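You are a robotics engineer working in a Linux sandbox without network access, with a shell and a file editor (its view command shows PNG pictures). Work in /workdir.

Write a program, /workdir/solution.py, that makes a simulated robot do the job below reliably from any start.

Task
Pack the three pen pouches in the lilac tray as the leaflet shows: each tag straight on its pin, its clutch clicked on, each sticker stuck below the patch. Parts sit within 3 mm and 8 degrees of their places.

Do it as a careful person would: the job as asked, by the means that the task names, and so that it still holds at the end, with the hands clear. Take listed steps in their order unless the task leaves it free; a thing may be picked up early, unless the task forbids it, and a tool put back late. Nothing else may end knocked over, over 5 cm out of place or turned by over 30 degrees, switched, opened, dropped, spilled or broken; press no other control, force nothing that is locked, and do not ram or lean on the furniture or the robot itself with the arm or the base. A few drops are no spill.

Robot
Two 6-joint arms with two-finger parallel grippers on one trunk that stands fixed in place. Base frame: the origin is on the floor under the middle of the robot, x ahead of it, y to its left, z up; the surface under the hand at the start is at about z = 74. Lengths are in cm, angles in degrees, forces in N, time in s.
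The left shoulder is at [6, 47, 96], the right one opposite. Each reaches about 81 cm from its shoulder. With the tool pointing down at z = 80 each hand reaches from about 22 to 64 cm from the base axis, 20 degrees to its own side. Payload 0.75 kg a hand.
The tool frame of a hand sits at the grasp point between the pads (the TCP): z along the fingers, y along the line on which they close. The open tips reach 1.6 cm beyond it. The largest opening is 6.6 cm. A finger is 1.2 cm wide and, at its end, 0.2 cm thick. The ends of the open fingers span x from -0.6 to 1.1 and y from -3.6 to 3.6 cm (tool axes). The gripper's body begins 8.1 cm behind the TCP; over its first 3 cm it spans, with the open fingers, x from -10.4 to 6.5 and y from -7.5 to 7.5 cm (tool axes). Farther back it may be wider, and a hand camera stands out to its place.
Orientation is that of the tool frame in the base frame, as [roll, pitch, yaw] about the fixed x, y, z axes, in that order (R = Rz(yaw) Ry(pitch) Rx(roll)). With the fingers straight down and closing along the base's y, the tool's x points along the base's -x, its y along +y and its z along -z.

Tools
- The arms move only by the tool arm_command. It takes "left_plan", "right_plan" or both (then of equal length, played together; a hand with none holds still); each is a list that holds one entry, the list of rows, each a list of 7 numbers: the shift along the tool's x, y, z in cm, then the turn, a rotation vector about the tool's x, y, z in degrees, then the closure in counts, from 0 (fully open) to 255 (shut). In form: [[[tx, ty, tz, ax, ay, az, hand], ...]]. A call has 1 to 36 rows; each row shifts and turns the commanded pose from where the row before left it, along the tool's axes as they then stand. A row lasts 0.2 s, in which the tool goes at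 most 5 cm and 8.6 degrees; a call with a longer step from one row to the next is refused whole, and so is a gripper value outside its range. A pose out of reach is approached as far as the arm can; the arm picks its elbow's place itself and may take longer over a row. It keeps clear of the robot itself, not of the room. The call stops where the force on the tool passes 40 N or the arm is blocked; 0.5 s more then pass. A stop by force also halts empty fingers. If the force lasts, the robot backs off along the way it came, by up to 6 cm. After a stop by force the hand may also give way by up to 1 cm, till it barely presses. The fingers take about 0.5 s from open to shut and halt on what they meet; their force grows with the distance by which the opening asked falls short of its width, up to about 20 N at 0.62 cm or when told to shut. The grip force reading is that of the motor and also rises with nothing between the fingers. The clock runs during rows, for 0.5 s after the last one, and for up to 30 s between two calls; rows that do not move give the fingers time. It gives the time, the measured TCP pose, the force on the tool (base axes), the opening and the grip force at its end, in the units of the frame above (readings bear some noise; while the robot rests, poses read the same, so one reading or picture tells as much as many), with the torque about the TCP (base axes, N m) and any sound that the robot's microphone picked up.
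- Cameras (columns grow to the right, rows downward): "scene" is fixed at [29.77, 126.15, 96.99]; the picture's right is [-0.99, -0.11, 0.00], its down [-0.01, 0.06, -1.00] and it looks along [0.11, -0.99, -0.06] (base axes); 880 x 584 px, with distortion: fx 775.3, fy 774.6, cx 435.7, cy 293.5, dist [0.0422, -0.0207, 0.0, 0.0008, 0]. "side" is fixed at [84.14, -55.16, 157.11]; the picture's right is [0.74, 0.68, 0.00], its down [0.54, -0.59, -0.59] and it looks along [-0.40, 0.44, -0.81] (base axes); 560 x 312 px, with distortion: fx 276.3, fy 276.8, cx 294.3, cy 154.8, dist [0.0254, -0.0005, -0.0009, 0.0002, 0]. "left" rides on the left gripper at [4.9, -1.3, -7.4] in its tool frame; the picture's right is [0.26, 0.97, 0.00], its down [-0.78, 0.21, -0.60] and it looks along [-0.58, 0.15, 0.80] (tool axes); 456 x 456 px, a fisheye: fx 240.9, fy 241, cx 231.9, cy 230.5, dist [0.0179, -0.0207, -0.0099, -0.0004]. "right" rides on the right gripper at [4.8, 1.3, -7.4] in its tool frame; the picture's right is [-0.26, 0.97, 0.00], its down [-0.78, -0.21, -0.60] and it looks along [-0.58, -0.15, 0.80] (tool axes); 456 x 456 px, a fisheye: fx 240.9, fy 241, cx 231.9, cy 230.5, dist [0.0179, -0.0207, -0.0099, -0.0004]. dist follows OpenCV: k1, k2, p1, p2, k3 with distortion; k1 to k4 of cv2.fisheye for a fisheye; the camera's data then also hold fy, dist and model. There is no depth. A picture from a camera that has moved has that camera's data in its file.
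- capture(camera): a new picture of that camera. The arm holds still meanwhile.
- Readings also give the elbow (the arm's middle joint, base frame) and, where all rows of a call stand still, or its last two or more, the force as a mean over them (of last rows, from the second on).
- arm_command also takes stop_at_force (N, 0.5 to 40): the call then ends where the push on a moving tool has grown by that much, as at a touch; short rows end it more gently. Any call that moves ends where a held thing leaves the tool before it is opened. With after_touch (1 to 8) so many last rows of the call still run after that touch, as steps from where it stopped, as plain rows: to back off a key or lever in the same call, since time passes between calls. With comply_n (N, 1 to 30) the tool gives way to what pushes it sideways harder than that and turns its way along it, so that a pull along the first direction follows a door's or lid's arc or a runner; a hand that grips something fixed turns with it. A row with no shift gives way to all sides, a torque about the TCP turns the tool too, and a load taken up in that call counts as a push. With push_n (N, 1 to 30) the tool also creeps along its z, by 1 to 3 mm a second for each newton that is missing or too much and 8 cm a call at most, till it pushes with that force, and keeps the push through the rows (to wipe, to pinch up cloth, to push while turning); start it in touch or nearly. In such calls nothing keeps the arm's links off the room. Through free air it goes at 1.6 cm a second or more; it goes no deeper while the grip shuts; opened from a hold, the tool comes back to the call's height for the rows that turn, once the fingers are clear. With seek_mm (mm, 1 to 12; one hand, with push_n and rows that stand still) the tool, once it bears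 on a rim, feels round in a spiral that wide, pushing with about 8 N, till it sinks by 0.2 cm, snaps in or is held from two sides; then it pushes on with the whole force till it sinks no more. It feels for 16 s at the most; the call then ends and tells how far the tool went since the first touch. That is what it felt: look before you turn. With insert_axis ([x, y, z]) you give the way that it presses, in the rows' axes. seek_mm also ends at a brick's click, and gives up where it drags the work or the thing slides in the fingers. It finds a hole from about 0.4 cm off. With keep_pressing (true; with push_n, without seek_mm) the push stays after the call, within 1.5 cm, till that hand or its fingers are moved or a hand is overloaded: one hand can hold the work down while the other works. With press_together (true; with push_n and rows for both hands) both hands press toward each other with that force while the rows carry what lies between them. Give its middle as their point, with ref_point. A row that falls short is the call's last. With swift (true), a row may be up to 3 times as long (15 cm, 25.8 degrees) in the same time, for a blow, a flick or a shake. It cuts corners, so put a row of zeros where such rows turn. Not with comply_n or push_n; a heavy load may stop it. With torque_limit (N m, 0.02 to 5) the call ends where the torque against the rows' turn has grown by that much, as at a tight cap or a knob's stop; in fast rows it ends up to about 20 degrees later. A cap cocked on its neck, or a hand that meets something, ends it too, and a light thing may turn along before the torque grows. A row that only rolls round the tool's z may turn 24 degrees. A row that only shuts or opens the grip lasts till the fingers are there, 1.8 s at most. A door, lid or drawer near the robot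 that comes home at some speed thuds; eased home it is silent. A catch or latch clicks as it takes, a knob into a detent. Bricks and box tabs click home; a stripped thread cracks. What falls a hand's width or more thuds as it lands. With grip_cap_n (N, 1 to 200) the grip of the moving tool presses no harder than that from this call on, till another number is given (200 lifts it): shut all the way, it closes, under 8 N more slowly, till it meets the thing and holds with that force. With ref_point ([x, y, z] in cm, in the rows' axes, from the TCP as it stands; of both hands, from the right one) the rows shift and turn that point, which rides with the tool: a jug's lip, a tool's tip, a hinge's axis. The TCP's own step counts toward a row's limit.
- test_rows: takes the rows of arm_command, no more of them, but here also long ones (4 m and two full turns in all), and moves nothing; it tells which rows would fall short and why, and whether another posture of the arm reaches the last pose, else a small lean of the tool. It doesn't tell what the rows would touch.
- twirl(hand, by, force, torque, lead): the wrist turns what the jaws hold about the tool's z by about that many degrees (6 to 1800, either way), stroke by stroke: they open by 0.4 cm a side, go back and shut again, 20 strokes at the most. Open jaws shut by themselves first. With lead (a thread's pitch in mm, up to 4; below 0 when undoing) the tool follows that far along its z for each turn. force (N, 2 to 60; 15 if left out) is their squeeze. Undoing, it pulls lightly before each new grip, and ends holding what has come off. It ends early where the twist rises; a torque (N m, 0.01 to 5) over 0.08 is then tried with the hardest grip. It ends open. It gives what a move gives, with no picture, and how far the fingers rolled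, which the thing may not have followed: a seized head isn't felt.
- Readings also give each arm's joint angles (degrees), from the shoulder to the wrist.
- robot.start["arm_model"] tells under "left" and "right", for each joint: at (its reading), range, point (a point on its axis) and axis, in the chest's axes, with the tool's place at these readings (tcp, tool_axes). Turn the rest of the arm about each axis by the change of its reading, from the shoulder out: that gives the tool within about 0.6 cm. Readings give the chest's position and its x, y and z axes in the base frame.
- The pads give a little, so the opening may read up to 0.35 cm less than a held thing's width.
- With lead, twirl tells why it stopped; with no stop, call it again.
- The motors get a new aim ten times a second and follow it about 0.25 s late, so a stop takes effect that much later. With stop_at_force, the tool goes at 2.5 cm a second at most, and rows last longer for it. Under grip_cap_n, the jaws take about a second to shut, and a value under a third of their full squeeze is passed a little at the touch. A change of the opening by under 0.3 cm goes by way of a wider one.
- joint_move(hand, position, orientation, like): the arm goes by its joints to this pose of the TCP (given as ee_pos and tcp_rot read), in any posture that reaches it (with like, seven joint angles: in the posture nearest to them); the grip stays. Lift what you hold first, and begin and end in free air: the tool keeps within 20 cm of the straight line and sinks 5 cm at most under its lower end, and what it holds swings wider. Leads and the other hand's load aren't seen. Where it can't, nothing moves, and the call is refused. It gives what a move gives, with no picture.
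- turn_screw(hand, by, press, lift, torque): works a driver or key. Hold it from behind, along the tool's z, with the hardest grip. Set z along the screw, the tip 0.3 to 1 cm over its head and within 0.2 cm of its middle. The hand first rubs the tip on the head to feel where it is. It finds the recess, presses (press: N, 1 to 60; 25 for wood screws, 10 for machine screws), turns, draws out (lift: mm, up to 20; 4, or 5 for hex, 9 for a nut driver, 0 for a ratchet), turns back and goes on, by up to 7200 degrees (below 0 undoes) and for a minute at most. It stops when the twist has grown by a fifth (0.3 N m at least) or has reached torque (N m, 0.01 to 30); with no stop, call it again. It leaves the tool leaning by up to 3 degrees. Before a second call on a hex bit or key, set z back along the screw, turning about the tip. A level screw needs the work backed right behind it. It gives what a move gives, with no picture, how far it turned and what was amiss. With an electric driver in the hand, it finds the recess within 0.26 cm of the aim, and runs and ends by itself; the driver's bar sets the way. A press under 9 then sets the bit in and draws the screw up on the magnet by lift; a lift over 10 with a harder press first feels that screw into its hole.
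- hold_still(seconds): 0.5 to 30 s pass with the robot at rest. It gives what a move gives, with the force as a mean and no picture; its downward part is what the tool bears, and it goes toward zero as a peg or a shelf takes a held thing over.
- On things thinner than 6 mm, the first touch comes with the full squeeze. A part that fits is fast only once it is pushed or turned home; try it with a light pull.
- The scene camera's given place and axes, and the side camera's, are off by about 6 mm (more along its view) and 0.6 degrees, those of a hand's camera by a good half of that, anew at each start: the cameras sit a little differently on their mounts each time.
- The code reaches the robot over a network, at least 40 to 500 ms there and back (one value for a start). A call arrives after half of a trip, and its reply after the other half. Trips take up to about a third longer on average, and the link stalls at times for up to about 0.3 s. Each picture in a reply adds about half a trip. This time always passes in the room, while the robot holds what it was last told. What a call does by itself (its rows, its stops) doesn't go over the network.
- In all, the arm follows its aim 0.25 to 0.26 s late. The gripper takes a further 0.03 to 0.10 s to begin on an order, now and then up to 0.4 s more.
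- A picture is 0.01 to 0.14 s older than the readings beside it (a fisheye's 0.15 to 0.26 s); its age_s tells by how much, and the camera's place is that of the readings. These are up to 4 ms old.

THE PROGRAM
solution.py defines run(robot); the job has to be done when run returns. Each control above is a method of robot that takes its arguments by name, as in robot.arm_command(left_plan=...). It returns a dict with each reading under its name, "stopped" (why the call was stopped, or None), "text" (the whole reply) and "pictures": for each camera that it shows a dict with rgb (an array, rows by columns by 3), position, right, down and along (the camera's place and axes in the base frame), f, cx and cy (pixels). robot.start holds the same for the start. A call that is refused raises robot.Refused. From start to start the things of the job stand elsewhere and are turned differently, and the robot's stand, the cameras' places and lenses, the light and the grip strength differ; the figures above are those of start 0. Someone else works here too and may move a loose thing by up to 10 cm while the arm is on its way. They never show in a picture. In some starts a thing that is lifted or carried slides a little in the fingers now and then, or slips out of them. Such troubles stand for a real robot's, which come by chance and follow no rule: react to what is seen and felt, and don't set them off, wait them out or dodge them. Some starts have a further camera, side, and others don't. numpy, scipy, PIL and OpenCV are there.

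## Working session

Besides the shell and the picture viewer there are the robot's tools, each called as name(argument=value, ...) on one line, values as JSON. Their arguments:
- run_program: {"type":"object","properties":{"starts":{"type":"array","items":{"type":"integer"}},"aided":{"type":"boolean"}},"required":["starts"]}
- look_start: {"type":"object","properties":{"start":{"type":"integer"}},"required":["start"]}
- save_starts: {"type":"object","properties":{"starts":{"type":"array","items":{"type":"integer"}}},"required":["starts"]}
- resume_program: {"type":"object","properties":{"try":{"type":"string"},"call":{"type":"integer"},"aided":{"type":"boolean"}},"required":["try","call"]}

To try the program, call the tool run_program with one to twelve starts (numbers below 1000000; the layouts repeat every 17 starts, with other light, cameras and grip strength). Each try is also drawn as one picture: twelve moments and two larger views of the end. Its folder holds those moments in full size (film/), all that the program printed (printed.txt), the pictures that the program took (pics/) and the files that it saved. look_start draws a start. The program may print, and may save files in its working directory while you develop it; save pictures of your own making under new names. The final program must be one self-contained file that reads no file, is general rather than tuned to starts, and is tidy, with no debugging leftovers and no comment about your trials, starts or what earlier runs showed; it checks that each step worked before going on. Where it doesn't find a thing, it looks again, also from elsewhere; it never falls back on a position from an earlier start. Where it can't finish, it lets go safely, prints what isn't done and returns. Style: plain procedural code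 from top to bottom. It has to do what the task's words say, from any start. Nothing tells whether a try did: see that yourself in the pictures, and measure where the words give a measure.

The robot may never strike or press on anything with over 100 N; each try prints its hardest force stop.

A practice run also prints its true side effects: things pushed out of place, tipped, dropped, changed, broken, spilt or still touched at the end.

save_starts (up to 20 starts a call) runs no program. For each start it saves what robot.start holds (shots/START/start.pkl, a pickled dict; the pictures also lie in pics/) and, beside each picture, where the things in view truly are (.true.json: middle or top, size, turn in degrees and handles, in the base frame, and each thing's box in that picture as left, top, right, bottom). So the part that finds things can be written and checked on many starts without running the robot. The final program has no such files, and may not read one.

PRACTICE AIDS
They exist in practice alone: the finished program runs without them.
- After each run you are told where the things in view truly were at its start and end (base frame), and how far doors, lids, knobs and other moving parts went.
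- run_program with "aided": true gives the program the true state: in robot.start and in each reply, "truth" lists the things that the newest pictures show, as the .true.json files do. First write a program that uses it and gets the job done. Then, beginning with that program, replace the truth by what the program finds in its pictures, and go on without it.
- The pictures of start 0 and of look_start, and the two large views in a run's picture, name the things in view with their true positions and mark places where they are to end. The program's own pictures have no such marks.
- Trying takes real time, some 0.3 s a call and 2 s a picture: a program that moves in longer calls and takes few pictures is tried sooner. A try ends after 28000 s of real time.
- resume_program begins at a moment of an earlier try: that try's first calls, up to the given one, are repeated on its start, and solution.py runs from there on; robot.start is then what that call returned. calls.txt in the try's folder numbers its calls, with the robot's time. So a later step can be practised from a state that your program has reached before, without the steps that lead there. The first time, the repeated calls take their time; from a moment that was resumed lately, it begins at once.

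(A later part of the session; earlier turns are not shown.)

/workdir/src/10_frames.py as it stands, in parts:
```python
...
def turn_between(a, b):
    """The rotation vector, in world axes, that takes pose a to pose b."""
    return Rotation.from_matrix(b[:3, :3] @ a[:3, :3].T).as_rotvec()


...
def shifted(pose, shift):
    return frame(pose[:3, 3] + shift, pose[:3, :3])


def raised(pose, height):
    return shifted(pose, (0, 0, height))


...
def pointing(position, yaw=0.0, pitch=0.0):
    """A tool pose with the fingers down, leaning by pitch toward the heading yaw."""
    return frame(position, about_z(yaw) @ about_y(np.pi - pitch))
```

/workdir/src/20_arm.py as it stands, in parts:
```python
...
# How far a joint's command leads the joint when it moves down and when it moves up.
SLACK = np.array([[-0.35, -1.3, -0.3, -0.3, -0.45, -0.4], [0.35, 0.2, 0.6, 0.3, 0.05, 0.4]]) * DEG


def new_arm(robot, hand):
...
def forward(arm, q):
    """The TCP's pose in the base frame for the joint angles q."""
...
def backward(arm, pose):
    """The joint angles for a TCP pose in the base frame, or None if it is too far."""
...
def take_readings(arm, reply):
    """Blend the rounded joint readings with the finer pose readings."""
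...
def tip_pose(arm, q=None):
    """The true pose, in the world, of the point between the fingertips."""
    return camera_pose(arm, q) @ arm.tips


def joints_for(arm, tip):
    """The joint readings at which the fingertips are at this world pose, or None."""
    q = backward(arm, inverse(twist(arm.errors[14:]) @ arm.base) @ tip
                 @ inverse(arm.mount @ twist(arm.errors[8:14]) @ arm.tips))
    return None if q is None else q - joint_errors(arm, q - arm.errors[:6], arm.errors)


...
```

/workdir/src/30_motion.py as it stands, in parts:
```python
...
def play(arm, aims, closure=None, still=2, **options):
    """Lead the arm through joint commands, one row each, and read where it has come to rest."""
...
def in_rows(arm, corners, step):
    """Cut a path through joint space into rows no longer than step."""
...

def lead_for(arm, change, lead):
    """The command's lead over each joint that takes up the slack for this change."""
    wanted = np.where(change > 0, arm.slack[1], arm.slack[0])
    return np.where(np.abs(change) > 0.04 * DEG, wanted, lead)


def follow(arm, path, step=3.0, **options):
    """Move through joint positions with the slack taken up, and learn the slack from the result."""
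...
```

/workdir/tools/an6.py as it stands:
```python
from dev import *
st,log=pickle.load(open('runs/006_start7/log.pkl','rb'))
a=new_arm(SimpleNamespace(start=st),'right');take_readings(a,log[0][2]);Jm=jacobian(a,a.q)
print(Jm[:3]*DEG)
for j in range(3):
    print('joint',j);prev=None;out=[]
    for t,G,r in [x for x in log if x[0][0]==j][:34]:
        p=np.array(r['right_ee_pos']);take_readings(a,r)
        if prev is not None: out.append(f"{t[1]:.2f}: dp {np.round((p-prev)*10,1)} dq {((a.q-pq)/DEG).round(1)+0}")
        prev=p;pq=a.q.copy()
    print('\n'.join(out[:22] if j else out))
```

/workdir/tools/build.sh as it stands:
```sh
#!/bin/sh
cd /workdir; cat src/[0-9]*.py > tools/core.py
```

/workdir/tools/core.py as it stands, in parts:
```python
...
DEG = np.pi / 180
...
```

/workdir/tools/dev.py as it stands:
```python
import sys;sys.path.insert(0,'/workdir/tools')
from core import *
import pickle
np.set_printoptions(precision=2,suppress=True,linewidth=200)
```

```bash
cd /workdir; echo $PYTHONPATH; python3 tools/an6.py
```

```text
[[-0.61 -0.15 -0.4  -0.21 -0.2   0.  ]
 [ 0.76 -0.14 -0.37  0.17 -0.27  0.  ]
 [ 0.   -0.98 -0.56 -0.07 -0.07  0.  ]]
joint 0
0.20: dp [ 0.1  0.  -0.6] dq [ 0.   0.1  0.  -0.1  0.   0. ]
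0.30: dp [0.1 0.1 0.1] dq [0.  0.  0.  0.  0.  0.1]
0.40: dp [-0.1  0.6 -0.1] dq [ 0.1  0.  -0.1 -0.1  0.   0.1]
0.50: dp [-1.   0.9  0.1] dq [0.1 0.  0.  0.  0.  0.1]
0.60: dp [-0.6  1.4  0.1] dq [ 0.2  0.  -0.1  0.   0.   0.2]
0.70: dp [-0.4  0.5 -0.1] dq [0.1 0.  0.  0.  0.  0. ]
0.80: dp [-1.7  1.5 -0.1] dq [0.2 0.  0.  0.  0.1 0. ]
0.90: dp [-0.1  0.   0. ] dq [0.  0.  0.  0.  0.1 0. ]
1.00: dp [-0.2 -0.1  0. ] dq [ 0.   0.  -0.1 -0.1  0.1  0. ]
0.90: dp [0.3 0.4 0.5] dq [ 0.   0.  -0.1  0.   0.   0. ]
0.80: dp [0.5 0.2 0.5] dq [ 0.   0.  -0.1  0.   0.   0. ]
0.70: dp [0.1 0.2 0. ] dq [0. 0. 0. 0. 0. 0.]
0.60: dp [0.3 0.2 0. ] dq [ 0.   0.1 -0.1  0.   0.   0. ]
0.50: dp [0.1 0.1 0. ] dq [ 0.   0.   0.   0.  -0.1  0. ]
0.40: dp [ 0.   0.3 -0.1] dq [0. 0. 0. 0. 0. 0.]
0.30: dp [ 0.3  0.2 -0.1] dq [ 0.   0.   0.   0.  -0.1  0. ]
0.20: dp [ 0.2 -0.3 -0.1] dq [0. 0. 0. 0. 0. 0.]
0.10: dp [ 0.7 -0.8 -0.1] dq [-0.1  0.   0.   0.  -0.1  0. ]
0.00: dp [ 2.  -2.2 -0.4] dq [-0.3  0.   0.1  0.  -0.1  0. ]
-0.10: dp [ 0.4 -0.8  0. ] dq [-0.1  0.   0.   0.   0.   0. ]
-0.20: dp [ 0.5 -0.4 -0.1] dq [-0.1  0.   0.   0.   0.   0. ]
-0.30: dp [ 0.5 -0.8 -0.1] dq [-0.1  0.   0.  -0.1 -0.1  0. ]
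-0.40: dp [ 0.  -0.2 -0.1] dq [0.  0.  0.1 0.  0.  0. ]
-0.50: dp [ 1.1 -0.7 -0.4] dq [-0.1  0.   0.   0.  -0.1  0. ]
-0.60: dp [-0.2 -1.1 -0.9] dq [-0.1  0.   0.2  0.  -0.1  0. ]
-0.70: dp [ 0.9 -1.1 -0.2] dq [-0.1  0.   0.   0.   0.   0. ]
-0.80: dp [ 0.4 -1.2 -0.2] dq [-0.1  0.   0.   0.   0.1  0. ]
-0.90: dp [ 0.1 -0.2 -0.1] dq [0. 0. 0. 0. 0. 0.]
-1.00: dp [ 0.5 -1.1  0. ] dq [-0.1  0.   0.1  0.   0.   0. ]
-0.90: dp [ 0.  -0.1 -0.1] dq [0. 0. 0. 0. 0. 0.]
-0.80: dp [-0.1 -0.3 -0.1] dq [0.  0.  0.  0.  0.1 0. ]
-0.70: dp [0.  0.  0.1] dq [ 0.   0.  -0.1  0.   0.   0. ]
-0.60: dp [0. 0. 0.] dq [0.  0.  0.  0.  0.  0.1]
joint 1
0.30: dp [0.2 0.3 0. ] dq [ 0.   0.   0.   0.  -0.1  0. ]
0.45: dp [-1.4 -1.3 -1.5] dq [ 0.   0.   0.2 -0.1  0.2  0. ]
0.60: dp [-0.1 -0.1 -1. ] dq [0.  0.1 0.  0.  0.  0. ]
0.75: dp [ 0.   0.2 -0.1] dq [0. 0. 0. 0. 0. 0.]
0.90: dp [ 0.2  0.5 -1.8] dq [ 0.   0.2  0.   0.  -0.3  0. ]
1.05: dp [-0.6 -0.9 -2.6] dq [ 0.   0.4 -0.3  0.   0.5  0.1]
1.20: dp [0.8 1.3 0.3] dq [ 0.   0.   0.   0.  -0.4 -0.1]
1.35: dp [-0.7 -1.  -3.1] dq [ 0.   0.3  0.  -0.1  0.1  0.1]
1.50: dp [-0.1  0.  -0.4] dq [0. 0. 0. 0. 0. 0.]
1.65: dp [-0.5 -0.5 -1.3] dq [0.  0.1 0.  0.  0.1 0. ]
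1.80: dp [-0.1 -0.1 -1.3] dq [0.  0.1 0.  0.  0.  0. ]
1.95: dp [-0.5 -0.4 -2.2] dq [ 0.   0.2  0.   0.  -0.1  0. ]
2.10: dp [-0.4 -0.1 -2.4] dq [ 0.   0.4 -0.3  0.2  0.4 -0.4]
1.95: dp [0.1 0.  0. ] dq [0. 0. 0. 0. 0. 0.]
1.80: dp [ 0.  -0.3  0.6] dq [ 0.   0.  -0.2 -0.1  0.3  0. ]
1.65: dp [1.2 0.8 0.4] dq [ 0.   0.   0.  -0.2 -0.3  0.2]
1.50: dp [-0.3  0.3 -0.1] dq [0.  0.  0.  0.2 0.  0. ]
1.35: dp [-0.5 -0.5  0.1] dq [0.  0.  0.  0.  0.2 0. ]
1.20: dp [0.6 1.5 0.2] dq [ 0.   0.   0.   0.1 -0.4  0. ]
1.05: dp [-0.1 -0.4  0.1] dq [ 0.   0.   0.  -0.1  0.1 -0.1]
0.90: dp [-0.1  0.   0.2] dq [0. 0. 0. 0. 0. 0.]
0.75: dp [0.3 0.3 0.3] dq [ 0.   0.   0.   0.  -0.1  0. ]
joint 2
0.30: dp [0.1 0.4 0.1] dq [ 0.   0.   0.   0.  -0.2  0. ]
0.45: dp [-0.7 -0.9 -0.6] dq [0.  0.  0.  0.  0.2 0. ]
0.60: dp [ 0.  -0.1 -0.2] dq [0.  0.  0.1 0.  0.  0. ]
0.75: dp [-0.3 -0.3 -0.7] dq [0.  0.  0.1 0.  0.1 0. ]
0.90: dp [-1.4 -1.  -2. ] dq [ 0.   0.   0.4  0.  -0.2  0. ]
1.05: dp [-0.5 -0.6 -0.9] dq [0.  0.1 0.  0.  0.1 0. ]
1.20: dp [-0.7 -1.  -1.6] dq [ 0.   0.   0.3  0.  -0.1  0. ]
1.35: dp [-1.6 -1.  -2.7] dq [ 0.   0.   0.5  0.  -0.4  0. ]
1.50: dp [-1.  -1.  -0.5] dq [0.  0.  0.  0.  0.5 0. ]
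1.65: dp [ 0.   0.  -0.4] dq [ 0.   0.   0.1  0.  -0.1  0. ]
1.80: dp [-0.9 -0.9 -1.7] dq [ 0.   0.   0.3  0.  -0.2  0. ]
1.65: dp [-0.3 -0.4 -0.2] dq [0.  0.  0.  0.  0.1 0. ]
1.50: dp [-0.2 -0.4  0.2] dq [0.  0.  0.  0.  0.2 0. ]
1.35: dp [0.6 0.6 1.5] dq [ 0.   0.  -0.4  0.1  0.3 -0.1]
1.20: dp [1.6 1.  0.4] dq [ 0.   0.   0.  -0.2 -0.5  0.1]
1.05: dp [0.  0.1 0. ] dq [0. 0. 0. 0. 0. 0.]
0.90: dp [-0.1  0.4  0. ] dq [0.  0.  0.  0.1 0.  0. ]
0.75: dp [1.8 2.  3.1] dq [ 0.   0.  -0.7  0.1  0.3  0. ]
0.60: dp [0.6 0.2 1. ] dq [ 0.   0.  -0.2  0.1  0.1 -0.1]
0.45: dp [2.3 2.4 0.5] dq [ 0.   0.1 -0.1 -0.2 -0.8  0. ]
0.30: dp [-0.3 -0.4 -0.2] dq [0.  0.  0.  0.  0.1 0. ]
0.15: dp [-0.5 -0.3  0. ] dq [0.  0.  0.  0.  0.2 0. ]
```

```bash
cd /workdir; cat > solution.py <<'E'
import sys;sys.path.insert(0,'/workdir/tools')
from dev import *
def run(robot):
    a=new_arm(robot,'right');p=np.array((50,-8,84.))
    G=pointing(p,0,20*DEG);follow(a,[joints_for(a,G)])
    def jm(G):
        T=forward(a,joints_for(a,G))
        r=robot.joint_move(hand='right',position=[float(x) for x in T[:3,3]],orientation=[float(x) for x in Rotation.from_matrix(T[:3,:3]).as_euler('xyz',degrees=True)])
        take_readings(a,r);a.aim=joints_for(a,G);print('jm',r['time_s'],r['stopped'],(a.aim-a.q)/DEG,tip_pose(a)[:3,3]-G[:3,3])
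    jm(G);jm(shifted(G,(2,0,3)));jm(G)
    u=np.array([44,39,0.]);u/=np.linalg.norm(u);B=np.array([u,[-u[1],u[0],0],[0,0,1]])
    for n in (1,3,10):
        play(a,in_rows(a,[a.aim,joints_for(a,raised(G,3))],2));play(a,in_rows(a,[a.aim,joints_for(a,raised(G,0))],1))
        E=[];D=[]
        for k in range(1,15):
            H=raised(G,-0.2*k);q=joints_for(a,H)
            play(a,[a.aim+(q-a.aim)*(i+1)/n for i in range(n)],still=0);e0=tip_pose(a)[:3,3]
            play(a,[],still=3);e=tip_pose(a)[:3,3];E.append(B@(e-H[:3,3]));D.append(np.linalg.norm(e-e0))
        print(n,'rad/tan/z');print(np.array(E).T*10);print(np.array(D)*10)
E
```

```text
(no output)
```

run_program(starts=[7], aided=true)

```text
start 7: the program ran to its end; ended at 148 s after 94 calls; force stops 0; side effects: none; picture: runs/008_start7/film.png
truly, at the start (base frame, cm): black pen pouch middle [42.1, 19.0, 77.0], turned -88.0 degrees; small hang tag middle [35.9, -26.5, 76.2], turned -87.0 degrees; domed sticker middle [35.9, -41.1, 76.3], turned -90.0 degrees; blue pen pouch middle [42.5, 10.5, 77.0], turned -91.0 degrees; small hang tag middle [42.5, -26.5, 76.2], turned -94.0 degrees; domed sticker middle [42.5, -41.1, 76.3], turned -90.0 degrees; red pen pouch middle [46.1, 40.5, 76.1], turned -88.0 degrees; small hang tag middle [49.1, -26.5, 76.2], turned -88.0 degrees; domed sticker middle [49.1, -41.1, 76.3], turned -90.0 degrees; pin clutch middle [63.4, -45.3, 74.6], turned -66.0 degrees; pin clutch middle [57.6, -29.7, 74.6], turned -91.0 degrees; pin clutch middle [29.7, -27.2, 74.6], turned -85.0 degrees; lilac packing tray middle [43.3, -7.5, 75.7], turned -90.0 degrees; green work board middle [42.5, -7.5, 75.0], turned -90.0 degrees
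truly, at the end (base frame, cm): black pen pouch middle [42.1, 19.0, 77.0], turned -88.0 degrees; small hang tag middle [35.9, -26.5, 76.2], turned -87.0 degrees; domed sticker middle [35.9, -41.1, 76.3], turned -90.0 degrees; blue pen pouch middle [42.5, 10.5, 77.0], turned -91.0 degrees; small hang tag middle [42.5, -26.5, 76.2], turned -94.0 degrees; domed sticker middle [42.5, -41.1, 76.3], turned -90.0 degrees; red pen pouch middle [46.1, 40.5, 76.1], turned -88.0 degrees; small hang tag middle [49.1, -26.5, 76.2], turned -88.0 degrees; domed sticker middle [49.1, -41.1, 76.3], turned -90.0 degrees; pin clutch middle [63.4, -45.3, 74.6], turned -66.0 degrees; pin clutch middle [57.6, -29.7, 74.6], turned -91.0 degrees; lilac packing tray middle [43.3, -7.5, 75.7], turned -90.0 degrees; green work board middle [42.5, -7.5, 75.0], turned -90.0 degrees; stand foot middle [49.0, -7.5, 54.2], turned -90.0 degrees; tagging leaflet middle [78.9, -13.2, 87.3], turned -83.0 degrees; blue work board middle [53.0, -7.5, 53.1], turned -90.0 degrees
jm 4.7 None [ 0.29 -0.7  -0.04 -0.17 -0.21  0.38] [-0.01 -0.38 -0.77]
jm 5.8 None [-0.13 -0.44 -1.31  0.03  0.31 -0.27] [-0.49 -0.3  -1.22]
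jm 7.0 None [ 0.17 -2.07 -0.03 -0.31 -0.21  0.39] [-0.34 -0.49 -2.16]
1 rad/tan/z
[[-2.16 -3.17 -3.36 -3.37 -3.18 -3.07 -3.18 -2.97 -3.2  -3.41 -3.41 -2.96 -2.89 -3.09]
 [-1.22 -0.82 -1.1  -0.92 -0.9  -0.79 -0.75 -0.72 -0.62 -0.73 -0.87 -0.58 -0.42 -0.16]
 [-6.43 -6.76 -6.76 -6.44 -6.91 -7.4  -7.75 -7.35 -6.81 -7.38 -8.   -7.2  -7.2  -7.17]]
[0.43 0.43 1.16 1.11 0.53 1.03 1.25 0.45 0.39 0.93 0.24 0.48 0.49 0.54]
3 rad/tan/z
[[-4.23 -3.7  -3.85 -3.23 -2.95 -4.11 -3.89 -3.52 -4.05 -3.79 -3.   -3.36 -3.43 -3.21]
 [-0.12  0.08  0.03  0.18  0.39  0.09  0.13  0.14  0.12  0.05  0.47  0.29  0.16  0.12]
 [-9.26 -8.6  -7.35 -9.4  -7.89 -8.14 -7.35 -6.32 -7.54 -7.3  -6.57 -6.98 -7.1  -6.01]]
[0.18 0.22 0.53 0.47 0.37 0.16 0.47 0.37 0.32 0.48 0.27 0.77 0.26 0.52]
10 rad/tan/z
[[ -3.47  -3.52  -4.38  -3.87  -4.54  -4.39  -4.1   -3.99  -4.59  -4.48  -5.19  -5.8   -5.76  -6.27]
 [  0.26   0.22   0.01   0.17   0.07   0.02   0.26   0.24   0.14   0.44   0.42   0.68   0.79   0.94]
 [ -7.86  -7.09  -8.51  -7.42  -7.89  -8.43  -7.86  -7.85  -8.18  -8.17  -9.27  -9.71  -9.47 -10.49]]
[0.3  0.49 0.43 0.44 0.3  0.39 0.27 0.46 0.43 0.36 0.27 0.35 0.32 0.26]
```

```bash
cd /workdir
python3 - <<'E'
s=open('src/20_arm.py').read()
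s=s.replace('''SLACK = np.array([[-0.35, -1.3, -0.3, -0.3, -0.45, -0.4], [0.35, 0.2, 0.6, 0.3, 0.05, 0.4]]) * DEG
''','''SLACK = np.array([[-0.28, -1.0, -0.1, -0.1, -0.3, -0.2], [0.28, 0.15, 0.45, 0.1, -0.1, 0.2]]) * DEG
''')
open('src/20_arm.py','w').write(s)
s=open('src/30_motion.py').read()
i=s.index('def lead_for')
s=s[:i]+'''def learn_slack(arm, before):
    """A joint that has just moved shows where that edge of its slack lies."""
    lead, moved, width = arm.aim - arm.q, arm.q - before, SLACK[1] - SLACK[0]
    low = np.clip(arm.slack[0], lead - width, lead)
    low = np.where(moved > 0.1 * DEG, lead - width, np.where(moved < -0.1 * DEG, lead, low))
    arm.slack = np.array([low, low + width])


def follow(arm, path, step=3.0, **options):
    """Move through joint positions, with each joint's slack taken up."""
    corners, before, q, lead = [arm.aim], arm.q, arm.q, arm.aim - arm.q
    for following in path:
        before, q = q, following
        lead = np.where(q - before > 0, arm.slack[1], arm.slack[0])
        corners.append(q + lead)
    arrived = play(arm, in_rows(arm, corners, step), **options)
    if arrived:
        learn_slack(arm, before)
    return arrived


def glide(arm, shift, step=0.5, free=True, **options):
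    """Shift the fingertips along a line; the command only translates, since small turns jolt the wrist."""
    count = max(1, int(np.ceil(np.linalg.norm(shift) / step)))
    before, q, command, aims = arm.q, arm.q, forward(arm, arm.aim), []
    start = tip_pose(arm)[:3, 3]
    for k in range(1, count + 1):
        goal = start + np.multiply(shift, k / count)
        aim, rest = aims[-1] if aims else arm.aim, q
        for _ in range(30):
            miss = goal - tip_pose(arm, rest)[:3, 3]
            trial = backward(arm, shifted(command, 0.7 * miss + 0.03 * np.sign(miss) * (np.abs(miss) > 0.04)))
            if np.abs(miss).max() < 0.01 or trial is None:
                break
            aim, command = trial, forward(arm, trial)
            rest = np.clip(q, aim - arm.slack[1], aim - arm.slack[0])
        q = rest
        aims += in_rows(arm, [aims[-1] if aims else arm.aim, aim], 4.5)
    arrived = play(arm, aims, **options)
    if arrived and free:
        learn_slack(arm, before)
    return arrived


'''
open('src/30_motion.py','w').write(s)
E
tools/build.sh
cat > solution.py <<'E'
import sys;sys.path.insert(0,'/workdir/tools')
from dev import *
def run(robot):
    rng=np.random.default_rng(0);log=[]
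    for h,spots in(('right',[((50,-8,82),0,20),((38,-40,80),0,0)]),('left',[((59,8,82),0,35)])):
        a=new_arm(robot,h)
        for p,yaw,pitch in spots:
            for k in range(7):
                G=pointing(p+rng.normal(size=3)*0.5,yaw*DEG,pitch*DEG)
                u=G[:3,3]-a.shoulder;u[2]=0;u/=np.linalg.norm(u);B=np.array([u,[-u[1],u[0],0],[0,0,1]])
                sl=-u*0.4*(k%2)+(0,0,1)
                follow(a,[joints_for(a,shifted(G,sl*d)) for d in(6,3)]);E=[]
                def err(H): return B@(tip_pose(a)[:3,3]-H)*10
                g=G[:3,3]
                E.append(err(g+sl*3));rot=turn_between(G,tip_pose(a))/DEG
                for d in(1.2,0.6,0.25,0,0,0):
                    glide(a,g+sl*d-tip_pose(a)[:3,3]);E.append(err(g+sl*d))
                    if d==1.2: g=g+rng.normal(size=3)*0.1
                    if d==0 and np.abs(E[-1][:2]).max()<0.4: break
                glide(a,(0,0,-0.35));E.append(err(g-(0,0,0.35)))
                print(h,k,' '.join('(%.1f %.1f %.1f)'%tuple(e) for e in E),rot,turn_between(G,tip_pose(a))/DEG)
        follow(a,[joints_for(a,pointing((30,-40*a.side,100)))])
E
```

```text
(no output)
```

run_program(starts=[7], aided=true)

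```text
start 7: the program ran to its end; ended at 262 s after 158 calls; force stops 0; side effects: none; picture: runs/009_start7/film.png
truly, at the start (base frame, cm): black pen pouch middle [42.1, 19.0, 77.0], turned -88.0 degrees; small hang tag middle [35.9, -26.5, 76.2], turned -87.0 degrees; domed sticker middle [35.9, -41.1, 76.3], turned -90.0 degrees; blue pen pouch middle [42.5, 10.5, 77.0], turned -91.0 degrees; small hang tag middle [42.5, -26.5, 76.2], turned -94.0 degrees; domed sticker middle [42.5, -41.1, 76.3], turned -90.0 degrees; red pen pouch middle [46.1, 40.5, 76.1], turned -88.0 degrees; small hang tag middle [49.1, -26.5, 76.2], turned -88.0 degrees; domed sticker middle [49.1, -41.1, 76.3], turned -90.0 degrees; pin clutch middle [63.4, -45.3, 74.6], turned -66.0 degrees; pin clutch middle [57.6, -29.7, 74.6], turned -91.0 degrees; pin clutch middle [29.7, -27.2, 74.6], turned -85.0 degrees; lilac packing tray middle [43.3, -7.5, 75.7], turned -90.0 degrees; green work board middle [42.5, -7.5, 75.0], turned -90.0 degrees
truly, at the end (base frame, cm): black pen pouch middle [42.1, 19.0, 77.0], turned -88.0 degrees; small hang tag middle [35.9, -26.5, 76.2], turned -87.0 degrees; domed sticker middle [35.9, -41.1, 76.3], turned -90.0 degrees; blue pen pouch middle [42.5, 10.5, 77.0], turned -91.0 degrees; small hang tag middle [42.5, -26.5, 76.2], turned -94.0 degrees; domed sticker middle [42.5, -41.1, 76.3], turned -90.0 degrees; red pen pouch middle [46.1, 40.5, 76.1], turned -88.0 degrees; small hang tag middle [49.1, -26.5, 76.2], turned -88.0 degrees; domed sticker middle [49.1, -41.1, 76.3], turned -90.0 degrees; pin clutch middle [63.4, -45.3, 74.6], turned -66.0 degrees; pin clutch middle [57.6, -29.7, 74.6], turned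 -91.0 degrees; pin clutch middle [29.7, -27.2, 74.6], turned -85.0 degrees; green work board middle [42.5, -7.5, 75.0], turned -90.0 degrees; lilac packing tray middle [43.3, -7.5, 75.7], turned -90.0 degrees
.24] [ 0.4  -0.54  0.14]
right 6 (0.9 -0.8 -0.2) (-2.9 0.2 -2.4) (0.9 -0.1 0.5) (1.0 0.1 1.4) (1.3 0.5 1.3) (-0.9 0.1 -1.3) (-1.1 -0.1 -1.4) (-0.6 -0.2 -0.7) [ 0.04  0.13 -0.2 ] [-0.17  0.27 -0.21]
right 0 (0.3 0.9 -0.4) (-1.7 0.3 -0.1) (-0.9 0.5 -0.8) (-0.1 0.5 -0.4) (2.4 0.4 1.2) (-1.0 -0.1 -0.7) (-1.6 -0.2 -0.6) (1.1 -0.1 0.1) [ 0.47 -0.05 -0.41] [ 0.42 -0.01 -0.27]
right 1 (-2.8 -0.6 -2.5) (4.1 2.7 4.2) (2.4 1.0 0.9) (0.6 0.9 -0.0) (-0.8 -0.8 -0.4) (-1.6 0.3 -1.1) (-1.9 -0.2 -0.9) (0.4 -0.2 1.0) [ 0.22 -0.01 -0.27] [ 0.39 -0.82  0.02]
right 2 (1.2 -0.8 -0.8) (-1.5 -0.7 0.7) (-0.6 0.6 -1.4) (0.0 0.6 0.9) (2.2 0.7 1.0) (-0.4 0.2 -0.5) (-1.1 0.1 -0.5) (0.6 -0.0 0.8) [-0.15 -0.1  -0.09] [-0.19  0.21 -0.29]
right 3 (-2.0 -0.5 0.6) (0.1 -0.1 -2.2) (-0.1 -0.5 -0.3) (-0.1 -0.6 1.0) (0.3 -0.2 0.2) (0.6 -0.2 -0.5) [ 0.1   0.31 -0.27] [ 0.26 -0.49 -0.28]
right 4 (-0.3 -2.2 0.4) (0.9 3.2 0.4) (0.4 1.3 -0.4) (-0.5 0.8 0.7) (-0.7 -0.6 -0.8) (-1.4 -0.4 -1.0) (-0.5 -0.4 -0.6) (0.6 -0.1 0.8) [-0.17 -0.33 -0.5 ] [-0.13 -0.09 -0.67]
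right 5 (1.8 0.7 0.3) (0.2 -0.5 1.0) (-1.2 -0.1 -1.6) (-2.9 -0.2 0.4) (0.4 0.5 -1.3) (0.2 -0.6 0.3) (0.8 0.2 0.6) (1.0 0.8 0.8) [ 0.24 -0.1  -0.49] [ 0.31 -0.5  -0.48]
right 6 (1.1 -1.3 1.6) (0.1 -0.2 -0.6) (-0.3 0.6 -1.3) (-0.1 -0.6 0.3) (0.0 0.1 1.0) (0.5 0.6 0.7) [-0.19 -0.14  0.01] [-0.15 -0.16 -0.54]
left 0 (1.1 3.6 1.2) (0.5 -3.7 -0.3) (-1.2 -1.2 -2.3) (-0.2 -0.5 0.1) (-0.6 -0.5 0.8) (0.9 -0.5 0.1) (0.3 1.6 -0.3) (0.1 1.6 -0.9) [-0.01 -0.1   0.31] [ 0.44  0.31 -0.05]
left 1 (-2.0 1.1 -0.7) (0.9 0.4 0.5) (-0.4 0.5 0.5) (0.7 -0.1 -0.2) (0.3 -0.1 -0.2) (2.4 -0.8 1.8) [-0.33  0.04 -0.22] [-0.9  -0.39  0.45]
left 2 (0.1 2.2 -1.8) (0.5 -0.9 2.7) (-0.3 -1.1 -1.5) (-0.9 0.2 -0.9) (-1.2 1.4 0.0) (-0.1 1.0 -1.0) (0.6 0.1 0.5) (0.7 0.1 1.7) [ 0.25 -0.05  0.44] [0.62 0.37 1.06]
left 3 (2.3 -3.4 0.8) (-2.7 6.6 -1.5) (2.8 0.6 2.8) (1.2 0.5 2.2) (1.0 -0.2 -0.2) (-0.5 0.6 -0.3) (-0.3 0.4 -0.7) (-0.2 -1.0 -1.6) [ 0.05  0.01 -0.35] [-0.26 -0.18 -0.03]
left 4 (-1.7 1.3 1.3) (-1.0 1.2 -2.6) (-0.6 0.1 0.3) (0.5 -0.0 -0.6) (0.6 -0.5 0.6) (-0.4 -0.9 -0.4) (0.6 -1.0 0.9) (1.9 -1.1 2.4) [-0.25 -0.27  0.3 ] [-0.03 -0.08  0.19]
left 5 (-2.3 -0.4 -2.3) (0.4 0.0 0.2) (-0.0 1.6 -0.7) (0.2 -0.3 -0.7) (0.7 -0.8 0.0) (0.5 0.1 -0.1) (-0.7 0.7 -0.3) (-1.1 0.8 -1.8) [ 0.22  0.52 -0.14] [0.17 0.41 0.48]
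left 6 (-0.1 -0.7 4.4) (0.7 -0.7 -0.4) (-0.1 1.2 -1.1) (-1.3 1.1 -0.3) (0.6 -1.0 0.1) (0.8 -1.9 2.4) (0.7 -0.8 0.8) (0.0 -0.3 -0.9) [-0.02  0.05 -0.36] [ 0.36  0.41 -0.04]
```

```bash
cd /workdir && ls && for f in src/*.py; do echo "=== $f"; cat $f; done
```

```text
pics
runs
shots
solution.py
src
start0
tools
v
=== src/00_head.py
"""Pack three pen pouches in the tray, then give each its tag, its clutch and its sticker.

Lengths are in cm and angles in radians.  The world frame is the tray's frame as first seen:
its origin is the middle of the tray's top, x points away from the robot and z up.  Each arm's
true pose is learnt from its hand camera's views of the tray, and every grasp and placement is
aimed from close pictures and checked afterwards.
"""
from types import SimpleNamespace

import cv2
import numpy as np
from scipy.optimize import least_squares
from scipy.spatial.transform import Rotation

DEG = np.pi / 180
HANDS = ("right", "left")


=== src/10_frames.py
# ---------------------------------------------------------------- frames

def frame(position=(0, 0, 0), rotation=None):
    pose = np.eye(4)
    pose[:3, 3] = position
    if rotation is not None:
        pose[:3, :3] = rotation
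    return pose


def about_x(angle):
    c, s = np.cos(angle), np.sin(angle)
    return np.array([[1, 0, 0], [0, c, -s], [0, s, c]])


def about_y(angle):
    c, s = np.cos(angle), np.sin(angle)
    return np.array([[c, 0, s], [0, 1, 0], [-s, 0, c]])


def about_z(angle):
    c, s = np.cos(angle), np.sin(angle)
    return np.array([[c, -s, 0], [s, c, 0], [0, 0, 1]])


def twist(six):
    """The pose for a shift and a rotation vector."""
    return frame(six[:3], cv2.Rodrigues(np.array(six[3:6], float))[0])


def turn_between(a, b):
    """The rotation vector, in world axes, that takes pose a to pose b."""
    return Rotation.from_matrix(b[:3, :3] @ a[:3, :3].T).as_rotvec()


def inverse(pose):
    return frame(-pose[:3, :3].T @ pose[:3, 3], pose[:3, :3].T)


def apply(pose, points):
    return np.asarray(points, float) @ pose[:3, :3].T + pose[:3, 3]


def shifted(pose, shift):
    return frame(pose[:3, 3] + shift, pose[:3, :3])


def raised(pose, height):
    return shifted(pose, (0, 0, height))


def level(position, yaw=0.0):
    return frame(position, about_z(yaw))


def yaw_of(pose):
    return np.arctan2(pose[1, 0], pose[0, 0])


def tilt_of(pose):
    return np.arccos(np.clip(pose[2, 2], -1, 1))


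def wrapped(angle):
    return (angle + np.pi) % (2 * np.pi) - np.pi


def pointing(position, yaw=0.0, pitch=0.0):
    """A tool pose with the fingers down, leaning by pitch toward the heading yaw."""
    return frame(position, about_z(yaw) @ about_y(np.pi - pitch))


=== src/20_arm.py
# ---------------------------------------------------------------- arm model

JOINTS = [0, 1, 3, 4, 5, 6]
FINGER_END = 1.6                      # how far the fingertips reach beyond the TCP
# Spread of the unknowns: joint zeros, sag of shoulder and elbow, camera on its mount, base.
ERROR_SPREAD = np.r_[np.array([1.5, 1.0, 1.0, 4.0, 4.0, 2.0, 0.5, 0.5]) * DEG,
                     [0.5] * 3, [0.6 * DEG] * 3, [1.5] * 3, [0.6 * DEG, 0.6 * DEG, 2 * DEG]]
# How far a joint's command leads the joint when it moves down and when it moves up.
SLACK = np.array([[-0.28, -1.0, -0.1, -0.1, -0.3, -0.2], [0.28, 0.15, 0.45, 0.1, -0.1, 0.2]]) * DEG


def new_arm(robot, hand):
    start = robot.start
    model = start["arm_model"][hand]
    points = np.array(model["point"])[JOINTS]
    at = np.array(model["at"])[JOINTS] * DEG
    upper = points[2] - points[1]
    arm = SimpleNamespace(
        robot=robot, hand=hand, side=np.sign(model["axis"][0][2]),
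        shoulder=points[1] + start["chest position"], upper=np.linalg.norm(upper),
        bend=np.arctan2(np.hypot(*upper[:2]), upper[2]) - at[1],
        fore=np.linalg.norm(points[4] - points[2]), wrist=np.linalg.norm(model["tcp"] - points[4]),
        limits=np.array(model["range"])[JOINTS].T * DEG, slack=SLACK.copy(), closure=0,
        errors=np.zeros(len(ERROR_SPREAD)), base=np.eye(4), sightings=[], other=None)
    take_readings(arm, start)
    arm.aim = arm.q.copy()
    arm.mount = inverse(forward(arm, arm.q)) @ stated_camera(start["pictures"][hand])
    arm.tips = inverse(arm.mount) @ frame((0, 0, FINGER_END))
    return arm


def forward(arm, q):
    """The TCP's pose in the base frame for the joint angles q."""
    swing = about_z(arm.side * q[0])
    a, b = q[1] + arm.bend, q[1] + q[2]
    wrist = arm.shoulder + swing @ (arm.upper * np.sin(a) + arm.fore * np.sin(b), 0,
                                    arm.upper * np.cos(a) + arm.fore * np.cos(b))
    axes = swing @ about_y(b) @ about_z(arm.side * q[3]) @ about_y(q[4]) @ about_z(arm.side * q[5])
    return frame(wrist + arm.wrist * axes[:, 2], axes)


def backward(arm, pose):
    """The joint angles for a TCP pose in the base frame, or None if it is too far."""
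    x, y, z = pose[:3, 3] - arm.wrist * pose[:3, 2] - arm.shoulder
    span = np.sqrt(x * x + y * y + z * z)
    if span >= arm.upper + arm.fore or span < 15:
        return None
    swing = np.arctan2(y, x)
    lift = np.arccos((arm.upper ** 2 + span ** 2 - arm.fore ** 2) / (2 * arm.upper * span))
    drop = np.arccos((arm.fore ** 2 + span ** 2 - arm.upper ** 2) / (2 * arm.fore * span))
    lean = np.arctan2(np.hypot(x, y), z)
    shoulder = lean - lift - arm.bend
    rest = (about_z(swing) @ about_y(lean + drop)).T @ pose[:3, :3]
    return np.array([arm.side * swing, shoulder, lean + drop - shoulder,
                     arm.side * np.arctan2(rest[1, 2], rest[0, 2]), np.arccos(np.clip(rest[2, 2], -1, 1)),
                     arm.side * np.arctan2(rest[2, 1], -rest[2, 0])])


def jacobian(arm, q):
    pose = forward(arm, q)
    columns = []
    for step in np.eye(6) * 1e-5:
        near = forward(arm, q + step)
        spin = near[:3, :3] @ pose[:3, :3].T
        columns.append(np.r_[near[:3, 3] - pose[:3, 3], spin[2, 1], spin[0, 2], spin[1, 0]] / 1e-5)
    return np.array(columns).T


def take_readings(arm, reply):
    """Blend the rounded joint readings with the finer pose readings."""
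    q = np.array(reply[arm.hand + "_joint angles"])[JOINTS] * DEG
    read = frame(reply[arm.hand + "_ee_pos"],
                 Rotation.from_euler("xyz", reply[arm.hand + "_tcp_rot"], degrees=True).as_matrix())
    pose = forward(arm, q)
    weight = np.repeat([1 / 0.012, 1 / 0.0006], 3)
    slope = jacobian(arm, q) * weight[:, None]
    miss = np.r_[read[:3, 3] - pose[:3, 3], turn_between(pose, read)] * weight
    arm.q = q + np.linalg.solve(slope.T @ slope + np.eye(6) / 0.0005 ** 2, slope.T @ miss)
    arm.opening = reply[arm.hand + "_opening"]
    arm.force = np.array(reply.get(arm.hand + "_mean force", reply[arm.hand + "_wrist_force"]))
    arm.reply = reply


def joint_errors(arm, q, errors):
    """What has to be added to the read joint angles to get the true ones."""
    elbow_load = np.sin(q[1] + q[2])
    shoulder_load = np.sin(q[1] + arm.bend) + 0.6 * elbow_load
    return errors[:6] + (0, errors[6] * (shoulder_load - 1.3), errors[7] * (elbow_load - 1), 0, 0, 0)


def camera_pose(arm, q=None, errors=None):
    """The hand camera's true pose in the world."""
    q = arm.q if q is None else q
    errors = arm.errors if errors is None else errors
    return (twist(errors[14:]) @ arm.base @ forward(arm, q + joint_errors(arm, q, errors))
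            @ arm.mount @ twist(errors[8:14]))


def tip_pose(arm, q=None):
    """The true pose, in the world, of the point between the fingertips."""
    return camera_pose(arm, q) @ arm.tips


def joints_for(arm, tip):
    """The joint readings at which the fingertips are at this world pose, or None."""
    q = backward(arm, inverse(twist(arm.errors[14:]) @ arm.base) @ tip
                 @ inverse(arm.mount @ twist(arm.errors[8:14]) @ arm.tips))
    return None if q is None else q - joint_errors(arm, q - arm.errors[:6], arm.errors)


def ease_of(arm, tip):
    """How far, in degrees, the joints stay from a stretched elbow and from their stops."""
    q = joints_for(arm, tip)
    if q is None:
        return -90.0
    room = np.minimum(q - arm.limits[0], arm.limits[1] - q)
    return min(room.min(), q[2] - arm.bend - 14 * DEG, q[4] - 8 * DEG) / DEG


=== src/30_motion.py
# ---------------------------------------------------------------- motion

def play(arm, aims, closure=None, still=2, **options):
    """Lead the arm through joint commands, one row each, and read where it has come to rest."""
    closure = arm.closure if closure is None else closure
    rows, pose = [], forward(arm, arm.aim)
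    for aim in aims:
        following = forward(arm, aim)
        step = inverse(pose) @ following
        rows.append([*step[:3, 3], *Rotation.from_matrix(step[:3, :3]).as_rotvec(degrees=True), closure])
        pose = following
    rows += [[0, 0, 0, 0, 0, 0, closure]] * still
    rows = [[float(value) for value in row] for row in rows]
    for first in range(0, len(rows), 36):
        reply = arm.robot.arm_command(**{arm.hand + "_plan": [rows[first:first + 36]]}, **options)
        take_readings(arm, reply)
        if reply["stopped"]:
            break
    arm.closure = closure
    if reply["stopped"]:
        arm.aim = arm.q.copy()
    elif len(aims):
        arm.aim = np.array(aims[-1])
    return not reply["stopped"]


def in_rows(arm, corners, step):
    """Cut a path through joint space into rows no longer than step."""
    aims = []
    for a, b in zip(corners[:-1], corners[1:]):
        probes = [forward(arm, a + (b - a) * k / 6) for k in range(7)]
        fastest = max(max(np.linalg.norm(p[:3, 3] - o[:3, 3]) / step, np.linalg.norm(turn_between(o, p)) / (7.5 * DEG))
                      for o, p in zip(probes[:-1], probes[1:]))
        count = max(1, int(np.ceil(6 * fastest)))
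        aims += [a + (b - a) * (k + 1) / count for k in range(count)]
    return aims


def learn_slack(arm, before):
    """A joint that has just moved shows where that edge of its slack lies."""
    lead, moved, width = arm.aim - arm.q, arm.q - before, SLACK[1] - SLACK[0]
    low = np.clip(arm.slack[0], lead - width, lead)
    low = np.where(moved > 0.1 * DEG, lead - width, np.where(moved < -0.1 * DEG, lead, low))
    arm.slack = np.array([low, low + width])


def follow(arm, path, step=3.0, **options):
    """Move through joint positions, with each joint's slack taken up."""
    corners, before, q, lead = [arm.aim], arm.q, arm.q, arm.aim - arm.q
    for following in path:
        before, q = q, following
        lead = np.where(q - before > 0, arm.slack[1], arm.slack[0])
        corners.append(q + lead)
    arrived = play(arm, in_rows(arm, corners, step), **options)
    if arrived:
        learn_slack(arm, before)
    return arrived


def glide(arm, shift, step=0.5, free=True, **options):
    """Shift the fingertips along a line; the command only translates, since small turns jolt the wrist."""
    count = max(1, int(np.ceil(np.linalg.norm(shift) / step)))
    before, q, command, aims = arm.q, arm.q, forward(arm, arm.aim), []
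    start = tip_pose(arm)[:3, 3]
    for k in range(1, count + 1):
        goal = start + np.multiply(shift, k / count)
        aim, rest = aims[-1] if aims else arm.aim, q
        for _ in range(30):
            miss = goal - tip_pose(arm, rest)[:3, 3]
            trial = backward(arm, shifted(command, 0.7 * miss + 0.03 * np.sign(miss) * (np.abs(miss) > 0.04)))
            if np.abs(miss).max() < 0.01 or trial is None:
                break
            aim, command = trial, forward(arm, trial)
            rest = np.clip(q, aim - arm.slack[1], aim - arm.slack[0])
        q = rest
        aims += in_rows(arm, [aims[-1] if aims else arm.aim, aim], 4.5)
    arrived = play(arm, aims, **options)
    if arrived and free:
        learn_slack(arm, before)
    return arrived


=== src/40_camera.py
# ---------------------------------------------------------------- cameras

def stated_camera(picture):
    u, _, vt = np.linalg.svd(np.array([picture["right"], picture["down"], picture["along"]], float).T)
    return frame(picture["position"], u @ vt)
```

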